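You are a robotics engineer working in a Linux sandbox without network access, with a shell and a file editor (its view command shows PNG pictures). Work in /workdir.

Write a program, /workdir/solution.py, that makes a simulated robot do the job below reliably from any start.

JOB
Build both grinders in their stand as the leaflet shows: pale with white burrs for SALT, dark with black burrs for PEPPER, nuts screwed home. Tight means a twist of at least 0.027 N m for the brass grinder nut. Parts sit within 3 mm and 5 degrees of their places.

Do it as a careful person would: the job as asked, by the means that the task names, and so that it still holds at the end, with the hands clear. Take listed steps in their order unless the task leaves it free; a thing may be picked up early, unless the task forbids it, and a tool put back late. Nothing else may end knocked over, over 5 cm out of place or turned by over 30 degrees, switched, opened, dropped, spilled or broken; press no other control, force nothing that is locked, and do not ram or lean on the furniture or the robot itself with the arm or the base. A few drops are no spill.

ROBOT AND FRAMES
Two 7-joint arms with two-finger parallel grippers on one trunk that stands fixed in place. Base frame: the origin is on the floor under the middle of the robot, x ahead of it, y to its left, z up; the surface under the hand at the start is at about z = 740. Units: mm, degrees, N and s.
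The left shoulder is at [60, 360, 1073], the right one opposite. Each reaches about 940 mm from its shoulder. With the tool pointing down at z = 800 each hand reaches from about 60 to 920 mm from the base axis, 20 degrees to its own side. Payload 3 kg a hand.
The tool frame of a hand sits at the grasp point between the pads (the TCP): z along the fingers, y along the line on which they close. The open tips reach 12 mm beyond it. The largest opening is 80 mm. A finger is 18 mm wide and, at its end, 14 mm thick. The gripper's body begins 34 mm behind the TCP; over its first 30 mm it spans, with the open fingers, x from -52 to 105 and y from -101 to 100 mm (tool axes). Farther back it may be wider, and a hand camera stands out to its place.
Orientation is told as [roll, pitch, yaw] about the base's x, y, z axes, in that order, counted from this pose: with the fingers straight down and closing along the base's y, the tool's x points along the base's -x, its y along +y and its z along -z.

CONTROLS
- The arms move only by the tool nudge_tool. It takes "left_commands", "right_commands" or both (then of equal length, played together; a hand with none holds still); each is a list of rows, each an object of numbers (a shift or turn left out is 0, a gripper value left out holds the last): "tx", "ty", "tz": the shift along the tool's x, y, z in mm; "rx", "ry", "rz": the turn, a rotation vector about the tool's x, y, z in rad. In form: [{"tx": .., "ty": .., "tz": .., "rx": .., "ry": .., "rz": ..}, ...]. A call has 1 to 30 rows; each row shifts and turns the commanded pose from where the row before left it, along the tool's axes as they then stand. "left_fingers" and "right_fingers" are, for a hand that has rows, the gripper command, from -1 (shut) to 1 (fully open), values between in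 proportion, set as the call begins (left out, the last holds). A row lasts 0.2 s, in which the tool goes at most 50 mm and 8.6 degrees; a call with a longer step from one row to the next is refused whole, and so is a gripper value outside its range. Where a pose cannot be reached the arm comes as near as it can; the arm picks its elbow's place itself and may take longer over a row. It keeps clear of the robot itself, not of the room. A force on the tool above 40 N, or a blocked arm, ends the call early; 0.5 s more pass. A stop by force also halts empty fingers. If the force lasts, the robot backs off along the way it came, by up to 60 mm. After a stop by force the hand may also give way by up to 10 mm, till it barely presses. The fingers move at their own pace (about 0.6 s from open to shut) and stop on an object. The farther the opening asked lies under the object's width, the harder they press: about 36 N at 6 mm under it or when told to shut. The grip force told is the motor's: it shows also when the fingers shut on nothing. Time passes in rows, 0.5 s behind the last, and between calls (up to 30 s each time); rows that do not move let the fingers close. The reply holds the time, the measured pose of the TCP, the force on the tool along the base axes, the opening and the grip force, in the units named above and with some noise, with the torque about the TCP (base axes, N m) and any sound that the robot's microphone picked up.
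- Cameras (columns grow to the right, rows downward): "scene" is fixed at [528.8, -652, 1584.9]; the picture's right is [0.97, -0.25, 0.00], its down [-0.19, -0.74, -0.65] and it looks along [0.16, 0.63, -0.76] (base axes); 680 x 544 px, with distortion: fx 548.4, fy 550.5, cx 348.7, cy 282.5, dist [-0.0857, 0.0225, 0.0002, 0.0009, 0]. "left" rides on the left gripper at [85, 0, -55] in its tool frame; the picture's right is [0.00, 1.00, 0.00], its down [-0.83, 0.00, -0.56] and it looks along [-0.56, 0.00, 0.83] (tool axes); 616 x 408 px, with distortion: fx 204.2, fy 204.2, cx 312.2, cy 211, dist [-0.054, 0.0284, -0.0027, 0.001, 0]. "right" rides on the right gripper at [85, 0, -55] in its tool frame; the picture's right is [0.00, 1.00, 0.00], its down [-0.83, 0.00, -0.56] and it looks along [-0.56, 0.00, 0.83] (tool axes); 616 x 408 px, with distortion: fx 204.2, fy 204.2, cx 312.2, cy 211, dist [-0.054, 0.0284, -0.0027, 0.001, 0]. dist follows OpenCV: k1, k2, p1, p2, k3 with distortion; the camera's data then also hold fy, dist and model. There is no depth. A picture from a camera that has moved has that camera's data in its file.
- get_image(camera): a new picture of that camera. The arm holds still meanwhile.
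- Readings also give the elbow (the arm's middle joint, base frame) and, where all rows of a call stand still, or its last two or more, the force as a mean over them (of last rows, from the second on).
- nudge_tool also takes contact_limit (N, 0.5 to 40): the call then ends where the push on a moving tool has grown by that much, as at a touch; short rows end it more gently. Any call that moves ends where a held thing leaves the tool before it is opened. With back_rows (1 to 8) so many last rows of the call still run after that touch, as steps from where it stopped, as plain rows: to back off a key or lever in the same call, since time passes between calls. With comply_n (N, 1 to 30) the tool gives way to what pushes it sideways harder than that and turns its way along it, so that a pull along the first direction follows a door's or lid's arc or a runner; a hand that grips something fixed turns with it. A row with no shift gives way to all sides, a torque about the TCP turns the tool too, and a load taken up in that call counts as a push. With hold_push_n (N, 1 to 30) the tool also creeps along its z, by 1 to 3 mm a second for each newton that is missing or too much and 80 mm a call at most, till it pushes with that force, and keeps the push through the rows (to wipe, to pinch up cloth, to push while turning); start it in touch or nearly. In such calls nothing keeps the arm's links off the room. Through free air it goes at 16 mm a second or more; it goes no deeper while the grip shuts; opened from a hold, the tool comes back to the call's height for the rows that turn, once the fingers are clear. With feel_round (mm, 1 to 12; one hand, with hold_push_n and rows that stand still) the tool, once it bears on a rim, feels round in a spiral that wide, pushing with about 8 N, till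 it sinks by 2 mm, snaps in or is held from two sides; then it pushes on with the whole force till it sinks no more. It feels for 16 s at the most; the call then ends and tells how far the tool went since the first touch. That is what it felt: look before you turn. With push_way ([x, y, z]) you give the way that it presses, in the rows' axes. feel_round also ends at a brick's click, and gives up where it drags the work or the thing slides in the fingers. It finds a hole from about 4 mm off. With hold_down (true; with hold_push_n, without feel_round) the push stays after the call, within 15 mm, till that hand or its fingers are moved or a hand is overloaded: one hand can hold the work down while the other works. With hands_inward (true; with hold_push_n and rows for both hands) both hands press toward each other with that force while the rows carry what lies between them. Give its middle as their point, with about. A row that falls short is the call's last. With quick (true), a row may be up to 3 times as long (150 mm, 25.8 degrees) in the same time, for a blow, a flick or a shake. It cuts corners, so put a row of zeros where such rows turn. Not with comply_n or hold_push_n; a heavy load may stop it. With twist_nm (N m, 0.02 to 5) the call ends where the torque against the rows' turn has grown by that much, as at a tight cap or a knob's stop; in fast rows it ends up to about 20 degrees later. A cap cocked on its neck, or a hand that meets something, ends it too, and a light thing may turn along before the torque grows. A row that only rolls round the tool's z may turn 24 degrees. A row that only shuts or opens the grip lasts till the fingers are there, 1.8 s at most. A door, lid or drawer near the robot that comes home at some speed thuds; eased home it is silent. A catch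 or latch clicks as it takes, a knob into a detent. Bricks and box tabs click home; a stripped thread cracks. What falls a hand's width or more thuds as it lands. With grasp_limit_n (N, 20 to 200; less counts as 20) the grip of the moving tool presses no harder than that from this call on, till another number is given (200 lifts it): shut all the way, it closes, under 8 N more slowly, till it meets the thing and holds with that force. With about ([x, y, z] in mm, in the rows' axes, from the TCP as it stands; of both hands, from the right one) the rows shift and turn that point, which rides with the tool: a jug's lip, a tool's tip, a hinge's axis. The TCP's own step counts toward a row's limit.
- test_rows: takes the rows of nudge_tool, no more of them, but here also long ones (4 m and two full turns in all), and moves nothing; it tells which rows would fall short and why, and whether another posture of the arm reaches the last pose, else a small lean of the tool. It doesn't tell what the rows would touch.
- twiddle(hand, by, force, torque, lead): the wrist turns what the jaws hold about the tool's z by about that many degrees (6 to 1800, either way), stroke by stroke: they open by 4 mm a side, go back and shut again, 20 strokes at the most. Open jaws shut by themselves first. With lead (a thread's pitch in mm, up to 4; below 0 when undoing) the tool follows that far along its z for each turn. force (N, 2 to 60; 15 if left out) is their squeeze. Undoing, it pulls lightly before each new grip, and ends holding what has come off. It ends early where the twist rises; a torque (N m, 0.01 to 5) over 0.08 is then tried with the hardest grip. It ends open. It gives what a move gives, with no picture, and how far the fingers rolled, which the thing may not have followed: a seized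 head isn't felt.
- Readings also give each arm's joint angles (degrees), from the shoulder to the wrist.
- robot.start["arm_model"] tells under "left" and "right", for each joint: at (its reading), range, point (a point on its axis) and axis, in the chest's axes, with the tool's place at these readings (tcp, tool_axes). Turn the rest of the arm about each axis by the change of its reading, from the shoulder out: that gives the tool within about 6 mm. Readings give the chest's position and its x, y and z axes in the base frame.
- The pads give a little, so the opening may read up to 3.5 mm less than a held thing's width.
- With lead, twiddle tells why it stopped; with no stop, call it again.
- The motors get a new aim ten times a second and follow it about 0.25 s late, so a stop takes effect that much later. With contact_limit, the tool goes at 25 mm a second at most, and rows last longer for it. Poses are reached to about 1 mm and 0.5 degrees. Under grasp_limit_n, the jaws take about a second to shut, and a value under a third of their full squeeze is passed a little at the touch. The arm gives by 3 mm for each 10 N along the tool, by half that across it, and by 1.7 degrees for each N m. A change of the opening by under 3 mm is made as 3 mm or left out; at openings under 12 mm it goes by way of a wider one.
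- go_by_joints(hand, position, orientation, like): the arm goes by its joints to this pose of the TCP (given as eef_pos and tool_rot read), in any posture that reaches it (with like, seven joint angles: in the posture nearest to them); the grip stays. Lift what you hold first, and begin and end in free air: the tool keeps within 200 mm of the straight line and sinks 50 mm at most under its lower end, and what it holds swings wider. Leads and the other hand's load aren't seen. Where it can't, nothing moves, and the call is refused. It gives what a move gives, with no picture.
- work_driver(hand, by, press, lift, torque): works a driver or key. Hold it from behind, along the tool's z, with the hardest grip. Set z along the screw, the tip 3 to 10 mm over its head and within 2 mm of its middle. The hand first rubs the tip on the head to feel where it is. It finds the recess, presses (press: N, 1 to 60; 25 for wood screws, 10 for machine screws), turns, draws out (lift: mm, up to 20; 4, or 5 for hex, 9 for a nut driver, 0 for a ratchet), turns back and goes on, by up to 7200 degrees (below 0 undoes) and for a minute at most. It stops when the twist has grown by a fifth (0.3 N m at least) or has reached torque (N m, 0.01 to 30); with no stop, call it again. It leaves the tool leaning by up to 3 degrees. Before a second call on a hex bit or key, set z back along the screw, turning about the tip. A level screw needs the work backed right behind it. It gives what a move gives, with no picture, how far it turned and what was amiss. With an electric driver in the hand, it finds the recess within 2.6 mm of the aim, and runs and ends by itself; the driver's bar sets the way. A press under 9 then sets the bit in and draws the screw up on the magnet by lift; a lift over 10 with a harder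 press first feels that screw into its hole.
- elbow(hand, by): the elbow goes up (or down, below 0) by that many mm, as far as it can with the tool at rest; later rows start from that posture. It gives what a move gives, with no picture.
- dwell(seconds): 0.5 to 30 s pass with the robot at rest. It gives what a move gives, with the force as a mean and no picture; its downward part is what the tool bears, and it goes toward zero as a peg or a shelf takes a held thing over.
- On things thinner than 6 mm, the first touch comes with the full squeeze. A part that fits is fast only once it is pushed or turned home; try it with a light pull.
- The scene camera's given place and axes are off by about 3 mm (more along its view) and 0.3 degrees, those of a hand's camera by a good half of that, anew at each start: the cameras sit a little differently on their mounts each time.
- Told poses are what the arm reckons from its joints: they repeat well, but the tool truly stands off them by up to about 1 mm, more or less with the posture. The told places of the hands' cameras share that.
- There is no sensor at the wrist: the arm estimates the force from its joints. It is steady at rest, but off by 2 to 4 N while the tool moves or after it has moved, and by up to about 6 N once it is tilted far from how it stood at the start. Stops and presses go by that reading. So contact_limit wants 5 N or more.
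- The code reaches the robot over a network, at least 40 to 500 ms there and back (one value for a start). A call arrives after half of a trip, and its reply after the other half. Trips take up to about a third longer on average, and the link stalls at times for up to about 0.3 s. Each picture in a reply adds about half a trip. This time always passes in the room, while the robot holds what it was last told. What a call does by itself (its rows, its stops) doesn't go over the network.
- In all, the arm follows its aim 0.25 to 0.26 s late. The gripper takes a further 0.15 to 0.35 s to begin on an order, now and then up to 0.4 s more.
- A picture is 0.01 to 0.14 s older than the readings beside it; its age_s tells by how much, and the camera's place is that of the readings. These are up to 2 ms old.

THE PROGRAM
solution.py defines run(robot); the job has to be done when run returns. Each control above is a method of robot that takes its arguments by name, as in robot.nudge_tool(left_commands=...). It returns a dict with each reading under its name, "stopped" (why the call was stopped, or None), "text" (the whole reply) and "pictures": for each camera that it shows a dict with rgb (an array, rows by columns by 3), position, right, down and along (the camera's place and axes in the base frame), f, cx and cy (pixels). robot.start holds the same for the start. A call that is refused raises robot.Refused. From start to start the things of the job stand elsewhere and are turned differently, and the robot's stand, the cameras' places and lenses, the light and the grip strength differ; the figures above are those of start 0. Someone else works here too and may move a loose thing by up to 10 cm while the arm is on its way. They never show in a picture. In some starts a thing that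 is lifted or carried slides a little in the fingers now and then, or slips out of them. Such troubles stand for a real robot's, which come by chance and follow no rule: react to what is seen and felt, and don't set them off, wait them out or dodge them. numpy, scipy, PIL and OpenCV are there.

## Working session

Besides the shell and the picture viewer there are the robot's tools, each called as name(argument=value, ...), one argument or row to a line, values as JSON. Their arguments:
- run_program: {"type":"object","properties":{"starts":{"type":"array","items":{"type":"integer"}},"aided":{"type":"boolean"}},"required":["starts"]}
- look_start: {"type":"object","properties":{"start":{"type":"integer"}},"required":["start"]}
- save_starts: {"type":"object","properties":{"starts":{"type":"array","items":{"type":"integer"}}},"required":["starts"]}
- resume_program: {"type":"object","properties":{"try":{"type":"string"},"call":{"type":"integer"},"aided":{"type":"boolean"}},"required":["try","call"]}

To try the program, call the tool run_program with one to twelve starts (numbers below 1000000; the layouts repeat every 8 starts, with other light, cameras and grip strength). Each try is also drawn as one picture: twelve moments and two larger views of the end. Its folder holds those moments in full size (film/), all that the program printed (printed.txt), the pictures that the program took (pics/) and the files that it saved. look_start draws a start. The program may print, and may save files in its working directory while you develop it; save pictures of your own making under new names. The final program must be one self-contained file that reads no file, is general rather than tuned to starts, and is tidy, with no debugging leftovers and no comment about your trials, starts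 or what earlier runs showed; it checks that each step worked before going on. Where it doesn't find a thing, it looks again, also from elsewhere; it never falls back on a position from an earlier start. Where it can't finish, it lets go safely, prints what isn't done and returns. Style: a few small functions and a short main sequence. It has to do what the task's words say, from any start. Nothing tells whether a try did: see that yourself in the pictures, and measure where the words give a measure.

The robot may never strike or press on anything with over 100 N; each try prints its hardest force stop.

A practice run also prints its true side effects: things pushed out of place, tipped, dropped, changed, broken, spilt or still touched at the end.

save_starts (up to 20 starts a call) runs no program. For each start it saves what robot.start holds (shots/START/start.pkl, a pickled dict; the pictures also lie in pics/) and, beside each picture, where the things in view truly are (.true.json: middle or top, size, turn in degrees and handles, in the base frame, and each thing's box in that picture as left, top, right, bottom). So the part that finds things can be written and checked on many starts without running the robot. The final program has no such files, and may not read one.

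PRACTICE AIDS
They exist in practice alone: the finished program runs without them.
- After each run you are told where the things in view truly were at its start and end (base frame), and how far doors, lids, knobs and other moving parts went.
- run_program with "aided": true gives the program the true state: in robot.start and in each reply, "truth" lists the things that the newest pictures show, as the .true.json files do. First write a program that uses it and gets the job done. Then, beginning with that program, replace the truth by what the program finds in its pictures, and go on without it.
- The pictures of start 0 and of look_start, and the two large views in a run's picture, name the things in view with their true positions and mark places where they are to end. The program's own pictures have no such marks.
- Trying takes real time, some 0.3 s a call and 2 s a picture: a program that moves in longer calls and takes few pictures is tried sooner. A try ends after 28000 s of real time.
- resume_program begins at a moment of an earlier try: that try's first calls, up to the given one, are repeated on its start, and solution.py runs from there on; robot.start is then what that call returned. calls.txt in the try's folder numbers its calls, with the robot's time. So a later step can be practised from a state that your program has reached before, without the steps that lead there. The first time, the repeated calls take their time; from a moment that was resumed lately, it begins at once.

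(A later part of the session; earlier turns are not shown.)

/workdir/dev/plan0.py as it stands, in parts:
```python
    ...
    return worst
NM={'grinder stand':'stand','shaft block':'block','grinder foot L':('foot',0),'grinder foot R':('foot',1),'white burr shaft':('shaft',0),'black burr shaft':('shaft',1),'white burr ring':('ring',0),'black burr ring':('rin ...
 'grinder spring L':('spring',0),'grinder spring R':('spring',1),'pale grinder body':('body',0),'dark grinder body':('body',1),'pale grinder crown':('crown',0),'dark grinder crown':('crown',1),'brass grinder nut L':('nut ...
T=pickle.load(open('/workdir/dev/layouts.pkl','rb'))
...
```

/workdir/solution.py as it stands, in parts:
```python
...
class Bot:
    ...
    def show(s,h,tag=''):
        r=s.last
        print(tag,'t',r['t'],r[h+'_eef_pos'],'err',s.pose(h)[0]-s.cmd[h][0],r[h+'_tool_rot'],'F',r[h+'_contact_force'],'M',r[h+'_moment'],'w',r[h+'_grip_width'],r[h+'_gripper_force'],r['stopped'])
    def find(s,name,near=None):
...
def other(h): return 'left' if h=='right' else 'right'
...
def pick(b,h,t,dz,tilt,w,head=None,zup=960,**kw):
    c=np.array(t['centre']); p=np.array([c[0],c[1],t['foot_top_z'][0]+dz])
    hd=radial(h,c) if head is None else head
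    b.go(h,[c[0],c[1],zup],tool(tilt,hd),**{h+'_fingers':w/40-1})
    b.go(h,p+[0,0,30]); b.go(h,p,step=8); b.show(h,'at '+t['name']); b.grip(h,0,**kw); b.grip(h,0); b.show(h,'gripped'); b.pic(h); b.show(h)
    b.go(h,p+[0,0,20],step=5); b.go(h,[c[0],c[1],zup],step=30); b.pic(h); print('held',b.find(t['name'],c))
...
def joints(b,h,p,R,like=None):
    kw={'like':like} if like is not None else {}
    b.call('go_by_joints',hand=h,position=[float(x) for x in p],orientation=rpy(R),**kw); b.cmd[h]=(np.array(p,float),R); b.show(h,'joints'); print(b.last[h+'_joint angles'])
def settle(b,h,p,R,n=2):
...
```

View /workdir/pics/m.png

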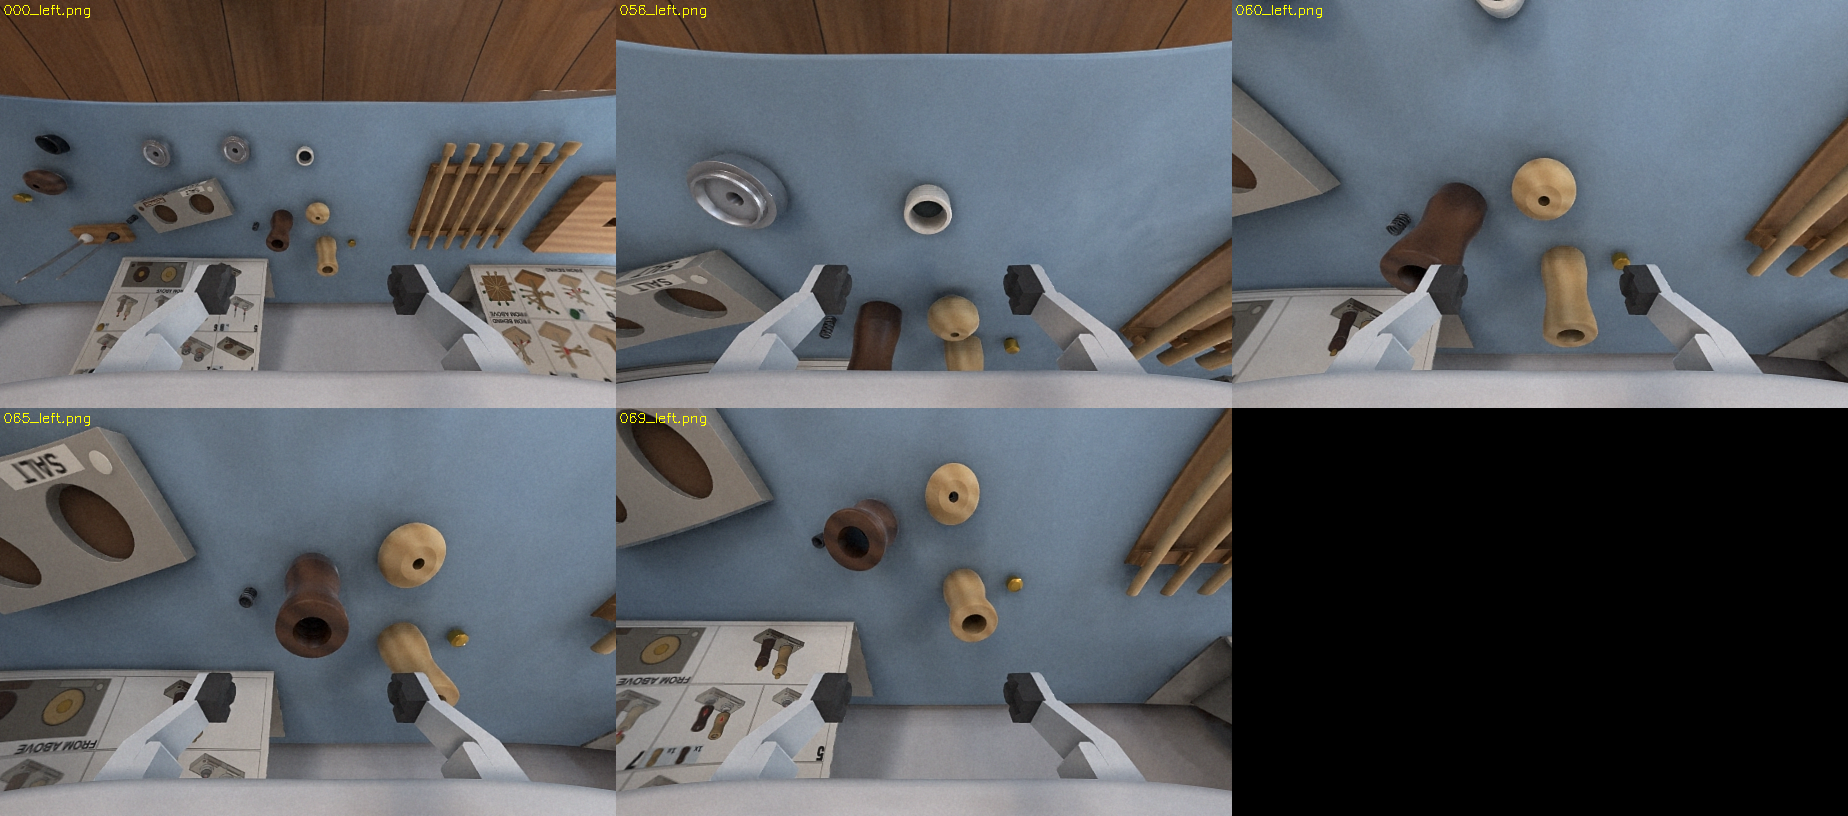

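```bash
cd /workdir; cat > dev/motion.py <<'EOF'
import numpy as np, cv2, pickle, time
from scipy.spatial.transform import Rotation
np.set_printoptions(precision=1,suppress=True,linewidth=200)
TABLE, HIGH, OVER = 740.0, 945.0, 915.0
class Trouble(Exception): pass
def frame(heading, lean):
    return Rotation.from_euler('ZY', [heading, -lean], degrees=True).as_matrix() * [1, -1, -1]
def shifted(pose, x=0, y=0, z=0, heading=0): return pose + [x, y, z, heading, 0]
def at_height(pose, z): return np.r_[pose[:2], z, pose[3:]]
class Arm:
    def __init__(self, robot, side):
        self.robot, self.side, self.reply = robot, side, robot.start
        self.sign = 1 if side == 'left' else -1
    def read(self, name): return np.array(self.reply[f'{self.side}_{name}'], float)
    def call(self, name, **a):
        self.reply = getattr(self.robot, name)(**a)
        ex=[l for l in self.reply['text'].split('\n') if not l.startswith(('t:','left_','right_','chest','left joints','right joints'))]
        if ex: print('      >>',ex)
        return self.reply['stopped']
    def nudge(self, rows, width=None, **options):
        if width is not None: options[self.side + '_fingers'] = width / 40 - 1
        return self.call('nudge_tool', **{self.side + '_commands': rows}, **options)
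    def bearing(self, p): return np.degrees(np.arctan2(p[1] - 360 * self.sign, p[0] - 60))
    @property
    def axes(self): return Rotation.from_euler('xyz', self.read('tool_rot'), degrees=True).as_matrix() * [-1, 1, -1]
    @property
    def pose(self):
        p, R = self.read('eef_pos'), self.axes
        low = self.bearing(p) + 135 * self.sign - 180
        heading = (np.degrees(np.arctan2(R[0, 1], -R[1, 1])) - low) % 360 + low
        return np.r_[p, heading, np.degrees(np.arctan2(R[2, 0], -R[2, 2]))]
    def rows(self, path, step=40, turn=7):
        last, R, rows = self.pose, self.axes, []
        for goal in path:
            d = goal - last
            n = int(max(np.linalg.norm(d[:3]) / step, np.linalg.norm(d[3:]) / turn)) + 1
            for k in range(1, n + 1):
                S = frame(*(last + d * k / n)[3:])
                v = np.r_[R.T @ d[:3] / n, Rotation.from_matrix(R.T @ S).as_rotvec()]
                rows.append(dict(zip(('tx', 'ty', 'tz', 'rx', 'ry', 'rz'), v.tolist()))); R = S
            last = goal
        return rows
    def reaches(self, path):
        r=self.robot.test_rows(**{self.side + '_commands': self.rows(path, 900, 60)})
        if 'short' in r['text']: print('      test_rows',r['text'][:200])
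        return 'short' not in r['text']
    def move(self, goal, step=40, **options):
        rows = self.rows([goal], step)
        for k in range(0, len(rows), 30):
            if self.nudge(rows[k:k + 30], **options): return True
        return False
    def settle(self, goal, tol=0.35):
        for k in range(4):
            self.nudge(self.rows([goal], 20) + [{}])
            e=self.pose-goal
            if np.linalg.norm(e[:2]) < tol: break
        print('      settle',k+1,e)
    def travel(self, goal, high=HIGH, **options):
        if self.pose[2] < high - 3: self.move(at_height(self.pose, high), 30)
        self.move(at_height(goal, max(high, goal[2])), 35, **options)
        if goal[2] < high: self.move(goal, 30)
    def lower(self, z, step=1.5, limit=6):
        d = z - self.pose[2]; n = int(abs(d) / step) + 1
        row = dict(zip(('tx', 'ty', 'tz'), (self.axes[2] * d / n).tolist()))
        for k in range(0, n, 30):
            if self.nudge([row] * min(30, n - k), contact_limit=limit): return True
        return False
    def grip(self, width, **o):
        self.nudge([{}], width, **o); self.nudge([{}])
        return float(self.read('grip_width'))
    def press(self, push, rows=None, **options):
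        return self.nudge(rows or [{}] * 3, hold_push_n=push, push_way=(-self.axes[2]).tolist(), **options)
    def park(self): self.travel(np.array([580, 400 * self.sign, 1000, 0, 10.]))
    def show(self,tag): print('   ',tag,'t',self.reply['t'],self.pose,'F',self.read('contact_force'),'w',self.read('grip_width'),'j',self.read('joint angles').round())
def box(x,y,z,st=9):
    ax=[np.linspace(a,b,int(abs(b-a)/st)+2) for a,b in (x,y,z)]
    P=np.stack(np.meshgrid(*ax,indexing='ij'),-1); m=np.ones(P.shape[:3],bool); m[1:-1,1:-1,1:-1]=False
    return P[m]
def hand(w):
    B=[box((-22,22),(-103,103),(-34,-65),12),box((-31,31),(-103,103),(-65,-103),20),box((-52,-28),(-17,17),(-37,-73)),box((78,110),(-15,15),(-43,-78)),box((30,80),(-6,6),(-60,-90)),
       box((-45,45),(-92,92),(-103,-175),25),box((-75,75),(-75,75),(-175,-260),30)]
    for g in (1,-1):
        B+= [box((-9,9),(g*w/2,g*(w/2+14)),(12,-8)),box((-11,11),(g*(w/2+6),g*(w/2+27)),(-8,-34))]
    return np.vstack(B)
def clearance(P,obs):
    d=np.hypot(P[:,None,0]-obs[:,0],P[:,None,1]-obs[:,1])-obs[:,2]; v=P[:,None,2]-obs[:,3]
    return np.maximum(d,v).min()
def slab(c,yaw,L,W,top):
    a=np.radians(yaw);u=np.array([np.cos(a),np.sin(a)]);v=np.array([-u[1],u[0]])
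    return [[*(np.array(c[:2])+i*u+j*v),10,top] for i in np.linspace(-L/2+8,L/2-8,L//14) for j in np.linspace(-W/2+8,W/2-8,W//14)]
def stretch(arm,pose):
    """distance from the shoulder to the wrist"""
    R=frame(*pose[3:]); d=pose[:3]-210*R[:,2]-[60,360*arm.sign,1073]
    a=d@R[:,2]; return np.hypot(a,np.sqrt(d@d-a*a)-88)
EOF
cat > dev/aided.py <<'EOF'
LOG=[]
#      radius height tip  width base  seat  entry leans best
KIND={'foot':(27,22,9.5,54,740,754,762,range(0,31,5),10),'shaft':(12,143,104,6,747,759,770,range(0,46,5),25),'ring':(17,18,3.5,34,740,858,902,range(0,41,5),20),
 'spring':(7,22,4.5,14,740,856,902,range(0,41,5),20),'body':(27,90,70,50,740,770,776,[45],45),'crown':(26,39,9,52,740,853,902,range(0,41,5),15),'nut':(10,17,3.5,20,740,897.5,902,range(0,41,5),15)}
NAMES={'foot':['grinder foot']*2,'shaft':['white burr shaft','black burr shaft'],'ring':['white burr ring','black burr ring'],'spring':['grinder spring']*2,'body':['pale grinder body','dark grinder body'],'crown':['pale grinder crown','dark grinder crown'],'nut':['brass grinder nut']*2}
def gz(kind,lean): return KIND[kind][2]+12*np.cos(np.radians(lean))+9*abs(np.sin(np.radians(lean)))
def look(arm,tag,**meta):
    r=arm.robot.get_image(camera=arm.side)
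    LOG.append(dict(tag=tag,side=arm.side,truth=r['truth'],pose=arm.pose,axes=arm.axes,width=float(arm.read('grip_width')),t=arm.reply['t'],**meta))
    pickle.dump(LOG,open('log.pkl','wb'))
    return r['truth']
def nearest(truth,name,xy,lim=1e9):
    c=[(np.linalg.norm(np.array(t['centre'][:2])-xy[:2]),k) for k,t in enumerate(truth) if t['name']==name]
    return truth[min(c)[1]] if c and min(c)[0]<lim else None
def tinfo(t): return t and (t['centre'],'yaw',t['yaw'],'tilt',t['tilt'],t['foot_top_z'])
class Job:
    def __init__(s,robot):
        s.arms=[Arm(robot,'left'),Arm(robot,'right')]; s.active=None; s.parts={}; s.top=[0,0]; s.shaft=[0,0]
    def use(s,arm):
        if s.active not in (None,arm): s.active.park()
        s.active=arm; arm.nudge([{}]); return arm
    def survey(s):
        seen=[]
        for a in s.arms: s.use(a); a.park()
        for a in s.arms:
            s.use(a)
            for x,y,l in ((620,330,15),(820,330,30),(800,70,30),(620,70,15)):
                a.travel(np.array([x,y*a.sign,950,a.bearing([x,y*a.sign]),l])); seen+=look(a,'survey')
        s.stand=nearest(seen,'grinder stand',np.zeros(2)); s.block=nearest(seen,'shaft block',np.zeros(2)); s.setstand(seen)
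        for k in KIND:
            for i in (0,1): s.parts[k,i]=np.array(nearest(seen,NAMES[k][i],np.array([750,1000-2000*i]))['centre'][:2])
    def setstand(s,truth):
        t=nearest(truth,'grinder stand',np.zeros(2))
        if t:
            if np.linalg.norm(np.subtract(t['centre'],s.stand['centre']))>1.5: print('  !! STAND MOVED',tinfo(t))
            s.stand=t; a=np.radians(t['yaw']); s.pk=[np.array(t['centre'][:2])+g*48*np.array([np.cos(a),np.sin(a)]) for g in (-1,1)]
    def update(s,truth):
        moved=False; s.setstand(truth)
        for (k,i),xy in s.parts.items():
            t=nearest(truth,NAMES[k][i],xy,115)
            if t and np.linalg.norm(t['centre'][:2]-xy)>3 and t['foot_top_z'][0]<750 and not(NAMES[k][0]==NAMES[k][1] and (k,1-i) in s.parts and np.linalg.norm(t['centre'][:2]-s.parts[k,1-i])<3):
                print('  !! MOVED',k,i,xy,tinfo(t)); s.parts[k,i]=np.array(t['centre'][:2]); moved=True
        return moved
    def obstacles(s,skip,pockets):
        o=slab(s.block['centre'],s.block['yaw'],130,52,758)+[[x,y,20,740+x-955] for x in range(975,1100,25) for y in range(-280,240,25)]
        o+=[[*xy,KIND[k][0] if k!='shaft' else 5,KIND[k][4]+KIND[k][1]] for (k,i),xy in s.parts.items() if (k,i)!=skip]
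        if len(pockets)==2: o+=slab(s.stand['centre'],s.stand['yaw'],210,88,762)
        for j in pockets: o+=[[*s.pk[j],27,s.top[j]],[*s.pk[j],8,s.shaft[j]]]
        return np.array(o)
    def plan(s,kind,i):
        r,h,tip,w,base,seat,entry,leans,best=KIND[kind]; xy=s.parts[kind,i]
        arm=s.arms[i] if kind in('foot','nut') else s.arms[0 if xy[1]>s.stand['centre'][1] else 1]
        s.use(arm); H=hand(w+16); o1=s.obstacles((kind,i),(0,1)); o2=s.obstacles((kind,i),(1-i,))
        def options(p,lean,o,high,sweep=0):
            c=[]; o=o[np.hypot(*(o[:,:2]-p[:2]).T)<260]
            for d in range(-20,200,10):
                pose=np.r_[p,arm.bearing(p)+arm.sign*d,lean]; P=H@frame(*pose[3:]).T+p
                if P[:,2].min()<742 or max(stretch(arm,q) for q in (pose,at_height(pose,high),shifted(pose,z=35,heading=sweep*arm.sign)))>708: continue
                c.append((min(clearance(P,o),15)-abs(d)*.02,pose))
            return sorted(c,key=lambda a:-a[0])[:3]
        C=[]
        for lean in leans:
            g=gz(kind,lean); high=max(HIGH,OVER+g)
            for a,p in options(np.r_[xy,base+g],lean,o1,high):
                for b,q in options(np.r_[s.pk[i],seat+g],lean,o2,high,100*(kind=='crown')): C.append((min(a,b)+.1*(a+b)-abs(lean-best)*.08,p,q,high,a,b))
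        C.sort(key=lambda a:-a[0])
        for sc,p,q,high,a,b in C[:40]:
            if arm.reaches([at_height(p,high),p,at_height(p,high),at_height(q,high),q]):
                print(f' plan {kind} {i} {arm.side} clear {a:.0f} {b:.0f}',p,q); return arm,p,q,high
        raise Trouble('no plan')
    def pick(s,kind,i):
        r,h,tip,w,base,seat,entry,leans,best=KIND[kind]; m=dict(kind=kind,i=i)
        for attempt in range(4):
            arm,p,q,high=s.plan(kind,i)
            arm.travel(at_height(p,HIGH),width=min(80,w+16))
            if s.update(look(arm,'hover',**m)): continue
            arm.move(shifted(p,z=h-tip+8),25); T=look(arm,'low',**m)
            if s.update(T): arm.move(at_height(arm.pose,HIGH)); continue
            arm.settle(shifted(p,z=h-tip+4),.6)
            if arm.lower(p[2],4,7): arm.show('!! BLOCKED')
            wd=arm.grip(0); arm.show('gripped'); T=look(arm,'gripped',**m); s.inhand(arm,T,kind,i)
            if abs(wd-w)>4: arm.grip(min(80,w+16)); arm.move(at_height(arm.pose,HIGH)); print('  !! MISSED'); continue
            arm.move(shifted(arm.pose,z=20),5); arm.move(at_height(arm.pose,high),25); s.inhand(arm,look(arm,'lifted',**m),kind,i)
            del s.parts[kind,i]; return arm,q,high
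        raise Trouble('pick')
    def inhand(s,arm,T,kind,i):
        t=nearest(T,NAMES[kind][i],arm.pose); p=arm.pose
        if t is None: print('    inhand: not seen'); return None
        d=np.array(t['centre'])-p[:3]; a=np.radians(p[3])
        print(f"    inhand fwd {d[0]*np.cos(a)+d[1]*np.sin(a):.1f} side {-d[0]*np.sin(a)+d[1]*np.cos(a):.1f} bottom {t['foot_top_z'][0]-p[2]+gz(kind,p[4]):.1f} tilt {t['tilt']} w {arm.read('grip_width')}"+(' !! SLIP' if t['tilt']>1 or abs(t['foot_top_z'][0]-p[2]+gz(kind,p[4]))>2.5 else ''))
        return t
    def target(s,T,kind,i):
        s.setstand(T)
        if kind=='foot': return s.pk[i]
        f=nearest(T,'grinder foot',s.pk[i],10); f=np.array(f['centre'][:2]) if f else s.pk[i]
        if kind in('shaft','body'): return f
        t=nearest(T,'%s grinder crown'%('pale','dark')[i] if kind=='nut' else NAMES['shaft'][i],s.pk[i],15)
        if t is None: return f
        return f+(np.array(t['centre'][:2])-f)*(1.2 if kind=='nut' else 1.8)
    def place(s,kind,i,arm,q,high):
        r,h,tip,w,base,seat,entry,leans,best=KIND[kind]; m=dict(kind=kind,i=i); g=gz(kind,q[4]); a=np.radians(q[3])
        back=np.array([np.cos(a),np.sin(a)])*-55
        arm.travel(at_height(shifted(q,*back),high),high); T=look(arm,'target',**m); t=s.inhand(arm,T,kind,i); xy=s.target(T,kind,i)
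        if t is None or t['foot_top_z'][0]<800: raise Trouble('dropped')
        off=np.array(t['centre'][:2])-arm.pose[:2]; dz=t['foot_top_z'][0]-arm.pose[2]+g
        if abs(dz)>2: g-=dz
        q=np.r_[xy-off,seat+g,q[3:]]
        arm.move(at_height(q,high)); arm.move(at_height(q,entry+g+6),20); s.inhand(arm,look(arm,'entry',**m),kind,i); arm.settle(at_height(q,entry+g+3))
        if kind in('ring','spring'):
            arm.lower(entry+g-8,1.5); arm.lower(q[2],4); arm.show('down')
        elif kind=='crown':
            arm.lower(885+g); arm.show('shoulder')
            if arm.pose[2]>892+g: arm.press(8,feel_round=4); arm.show('felt')
            for k in range(3):
                if arm.pose[2]<886.5+g: break
                arm.lower(880+g,1,6); p=arm.pose; arm.show('preload')
                arm.press(5,arm.rows([shifted(p,heading=100*arm.sign)],turn=4)); arm.show('turned'); arm.move(at_height(q,arm.pose[2]))
            arm.lower(q[2]-3,2); arm.show('down')
        else:
            arm.lower(q[2]-4,1.2); arm.show('down')
            if arm.pose[2]>q[2]+2.5:
                look(arm,'stuck',**m); arm.press(8,feel_round=4); arm.show('felt'); arm.lower(q[2]-4,1.2); arm.show('down')
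        print('    height error %.1f'%(arm.pose[2]-q[2])+' !! HIGH'*bool(arm.pose[2]-q[2]>2.5))
        look(arm,'seated',**m); arm.grip(min(80,w+14))
        if kind=='nut': s.screw(arm,i)
        arm.move(at_height(arm.pose,HIGH),20); T=look(arm,'check',**m); print('    result',tinfo(nearest(T,NAMES[kind][i],s.pk[i])),'pocket',s.pk[i])
        if kind=='shaft': s.shaft[i]=902
        s.top[i]={'foot':776,'shaft':785,'ring':788,'spring':788,'body':860,'crown':892,'nut':910}[kind]
    def screw(s,arm,i):
        xy=arm.pose[:2]; other=s.arms[1-i]; m=dict(kind='nut',i=i)
        def st(tag):
            T=look(arm,tag,**m); arm.show(tag); print('       nut',tinfo(nearest(T,NAMES['nut'][i],xy)),'crown',tinfo(nearest(T,NAMES['crown'][i],xy)))
        b=arm.bearing(xy)
        for lean in range(0,20,2):
            p=np.r_[xy,897.5+18,b+180*arm.sign,-lean]
            if stretch(arm,p)<712: break
        arm.move(at_height(arm.pose,HIGH),20); arm.move(at_height(p,HIGH)); arm.settle(at_height(p,935)); arm.lower(p[2],3); st('turn0')
        for k in range(2):
            arm.call('twiddle',hand=arm.side,by=1620,lead=.55,torque=.06); st('turn')
        p[2]=911.5; arm.move(p); arm.settle(p)
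        u=s.pk[1-i]-s.pk[i]; u=np.degrees(np.arctan2(u[1],u[0])); hd=min(b,u+90) if i==0 else max(b,u-90)
        R=frame(hd+180,-84); hp=np.r_[xy,872]-8*R[:,2]; pre=hp-90*R[:,2]
        P=lambda x:np.r_[x,hd+180*other.sign,-84]
        other.nudge([{}],78)
        print('   rows ok',other.reaches([P(pre+[0,0,60]),P(pre),P(hp)]))
        other.call('go_by_joints',hand=other.side,position=(pre+[0,0,60]).tolist(),orientation=Rotation.from_matrix(R*[-1,1,-1]).as_euler('xyz',degrees=True).tolist(),like=[95,90,-75,80,-40,40,95] if other.sign>0 else [95,90,-75,80,-40,40,95])
        other.show('pre'); other.move(P(pre)); other.settle(P(hp-35*R[:,2]),.6); look(other,'side',**m); arm.robot.get_image(camera='scene')
        other.move(P(hp),6,contact_limit=7); other.show('at'); other.grip(0,grasp_limit_n=20); other.show('holds'); arm.robot.get_image(camera='scene')
        for k in range(12):
            stop=arm.call('twiddle',hand=arm.side,by=50,lead=.8,torque=.06); st('tight')
            if stop: break
            arm.move(p)
        other.grip(78,grasp_limit_n=200); other.move(P(pre),15); other.move(P(pre+[0,0,60]))
        pk=np.array([580, 400 * other.sign, 1000])
        other.call('go_by_joints',hand=other.side,position=pk.tolist(),orientation=Rotation.from_matrix(frame(0,10)*[-1,1,-1]).as_euler('xyz',degrees=True).tolist(),like=[0,0,0,125,0,45,-180]); other.show('back')
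        arm.nudge([{}])
def run(robot):
    j=Job(robot); j.survey()
    for kind in KIND:
        for i in ((1,0) if kind=='body' else (0,1)):
            j.place(kind,i,*j.pick(kind,i))
    j.active.park()
EOF
cat dev/motion.py dev/aided.py > solution.py
```

```text
(no output)
```

run_program(
  starts=[0],
  aided=true,
)

```text
start 0: the program ran to its end; ended at 1126 s after 584 calls; force stops 0; side effects: none; picture: runs/018_start0/film.png
truly, at the start (base frame, mm): grinder stand middle [774.0, -31.0, 751.0], turned -74.0 degrees; grinder foot middle [640.0, 118.0, 751.0], turned -84.0 degrees; white burr shaft middle [861.0, -310.0, 818.0], turned -86.0 degrees; white burr ring middle [654.0, 252.0, 749.0], turned -58.0 degrees; grinder spring middle [829.0, 127.0, 751.0], turned -107.0 degrees; pale grinder body middle [895.0, 302.0, 785.0], turned -94.0 degrees; pale grinder crown middle [784.0, 278.0, 759.0], turned -73.0 degrees; grinder foot middle [646.0, -42.0, 751.0], turned -58.0 degrees; black burr shaft middle [856.0, -240.0, 818.0], turned -86.0 degrees; black burr ring middle [632.0, -233.0, 749.0], turned -67.0 degrees; grinder spring middle [809.0, -176.0, 751.0], turned -97.0 degrees; dark grinder body middle [813.0, 193.0, 785.0], turned -80.0 degrees; dark grinder crown middle [707.0, -288.0, 759.0], turned -72.0 degrees; brass grinder nut middle [886.0, 370.0, 748.0], turned -130.0 degrees; brass grinder nut middle [752.0, -381.0, 748.0], turned -68.0 degrees; shaft block middle [858.0, -275.0, 749.0], turned -86.0 degrees
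truly, at the end (base frame, mm): grinder stand middle [773.0, -32.0, 751.0], turned -74.0 degrees; grinder foot middle [759.0, 16.0, 765.0], turned -90.0 degrees; pale grinder body middle [758.0, 15.0, 815.0], turned -121.0 degrees; pale grinder crown middle [758.0, 16.0, 872.0], turned 75.0 degrees; grinder foot middle [788.0, -80.0, 765.0], turned -104.0 degrees; dark grinder body middle [788.0, -79.0, 815.0], turned -41.0 degrees; dark grinder crown middle [789.0, -79.0, 872.0], turned 28.0 degrees; brass grinder nut middle [758.0, 16.0, 901.0], turned 6.0 degrees; brass grinder nut middle [789.0, -79.0, 901.0], turned 22.0 degrees; drying rack arm middle [761.0, 528.0, 760.0], turned -90.0 degrees; drying rack arm middle [761.0, 573.0, 760.0], turned -90.0 degrees; drying rack arm middle [761.0, 618.0, 760.0], turned -90.0 degrees; pizza box lid flap middle [780.0, -592.0, 741.0], turned to 0.0 degrees (shut 90.0, open 0.0); drying rack arm middle [761.0, 663.0, 760.0], turned -90.0 degrees; shaft block middle [859.0, -275.0, 749.0], turned -86.0 degrees; dowel rest middle [765.0, 640.0, 750.0], turned -90.0 degrees
truly, parts that move: pizza box lid flap turns from 90 (shut) to 0 (open) degrees: 0 at the start, 0 to 0 on the way, 0 at the end; pizza box left lid wing turns from 90 (shut) to 0 (open) degrees: 0 at the start, 0 to 0 on the way, 0 at the end; pizza box lid turns from 90 (shut) to 0 (open) degrees: 0 at the start, 0 to 0 on the way, 0 at the end; pizza box right lid wing turns from 90 (shut) to 0 (open) degrees: 0 at the start, 0 to 0 on the way, 0 at the end
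0, -79.0, 872.0], 'yaw', 28.0, 'tilt', 0, [853.0, 892.0])
      >> ['fingers rolled: 50.0', 'strokes: 1']
    tight t 1045.0 [ 787.5  -78.4  911.8 -209.2   -0.3] F [-2.   1.5  0. ] w 31.3 j [23. 55. -3. 58.  2. 68. 50.]
       nut ([789.0, -79.0, 902.0], 'yaw', -45.0, 'tilt', 0, [893.0, 910.0]) crown ([789.0, -79.0, 872.0], 'yaw', 28.0, 'tilt', 0, [853.0, 892.0])
      >> ['fingers rolled: 50.0', 'strokes: 1']
    tight t 1054.0 [ 788.6  -79.   911.2 -208.6    0.2] F [-1.8  1.7 -0.1] w 31.1 j [22. 55. -2. 57.  2. 68. 49.]
       nut ([789.0, -79.0, 902.0], 'yaw', -95.0, 'tilt', 0, [893.0, 910.0]) crown ([789.0, -79.0, 872.0], 'yaw', 28.0, 'tilt', 0, [853.0, 892.0])
      >> ['fingers rolled: 50.0', 'strokes: 1']
    tight t 1062.9 [ 788.   -78.7  911.3 -208.8    0.3] F [-1.5  1.4  1.1] w 31.3 j [22. 55. -2. 57.  2. 68. 49.]
       nut ([789.0, -79.0, 901.0], 'yaw', -146.0, 'tilt', 0, [893.0, 910.0]) crown ([789.0, -79.0, 872.0], 'yaw', 28.0, 'tilt', 0, [853.0, 892.0])
      >> ['fingers rolled: 50.0', 'strokes: 1']
    tight t 1071.6 [ 787.8  -78.7  911.3 -208.9   -0.1] F [-0.7  0.5  0.7] w 31.3 j [23. 55. -3. 58.  2. 68. 49.]
       nut ([789.0, -79.0, 901.0], 'yaw', 163.0, 'tilt', 0, [893.0, 910.0]) crown ([789.0, -79.0, 872.0], 'yaw', 28.0, 'tilt', 0, [853.0, 892.0])
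      >> ['fingers rolled: 50.0', 'strokes: 1']
    tight t 1080.6 [ 787.7  -78.7  911.2 -209.2   -0.1] F [-0.6  0.2  0.8] w 31.1 j [23. 55. -3. 58.  2. 68. 49.]
       nut ([789.0, -79.0, 901.0], 'yaw', 113.0, 'tilt', 0, [893.0, 910.0]) crown ([789.0, -79.0, 872.0], 'yaw', 28.0, 'tilt', 0, [853.0, 892.0])
      >> ['fingers rolled: 50.0', 'strokes: 1']
    tight t 1089.3 [ 788.2  -79.   911.2 -208.5   -0.1] F [-1.3  0.9 -0.6] w 31.5 j [22. 55. -3. 58.  2. 67. 49.]
       nut ([789.0, -79.0, 901.0], 'yaw', 63.0, 'tilt', 0, [893.0, 910.0]) crown ([789.0, -79.0, 872.0], 'yaw', 28.0, 'tilt', 0, [853.0, 892.0])
      >> ['fingers rolled: 32.0', 'strokes: 2', 'stopped: the twist at the wrist rose to the torque asked for']
    tight t 1105.9 [ 787.8  -79.   911.1 -174.5   -0.1] F [-0.1  0.  -0.1] w 30.3 j [20. 55.  3. 58. -2. 68. 17.]
       nut ([789.0, -79.0, 901.0], 'yaw', 22.0, 'tilt', 0, [892.0, 910.0]) crown ([789.0, -79.0, 872.0], 'yaw', 28.0, 'tilt', 0, [853.0, 892.0])
    back t 1118.5 [ 580.2  399.6 1000.3    0.2   10. ] F [ 0.  -0.5 -3.2] w 77.9 j [   5.   -3.  -10.  137.    0.   36. -184.]
    result ([789.0, -79.0, 901.0], 'yaw', 22.0, 'tilt', 0, [892.0, 910.0]) pocket [786.2 -78.1]
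```

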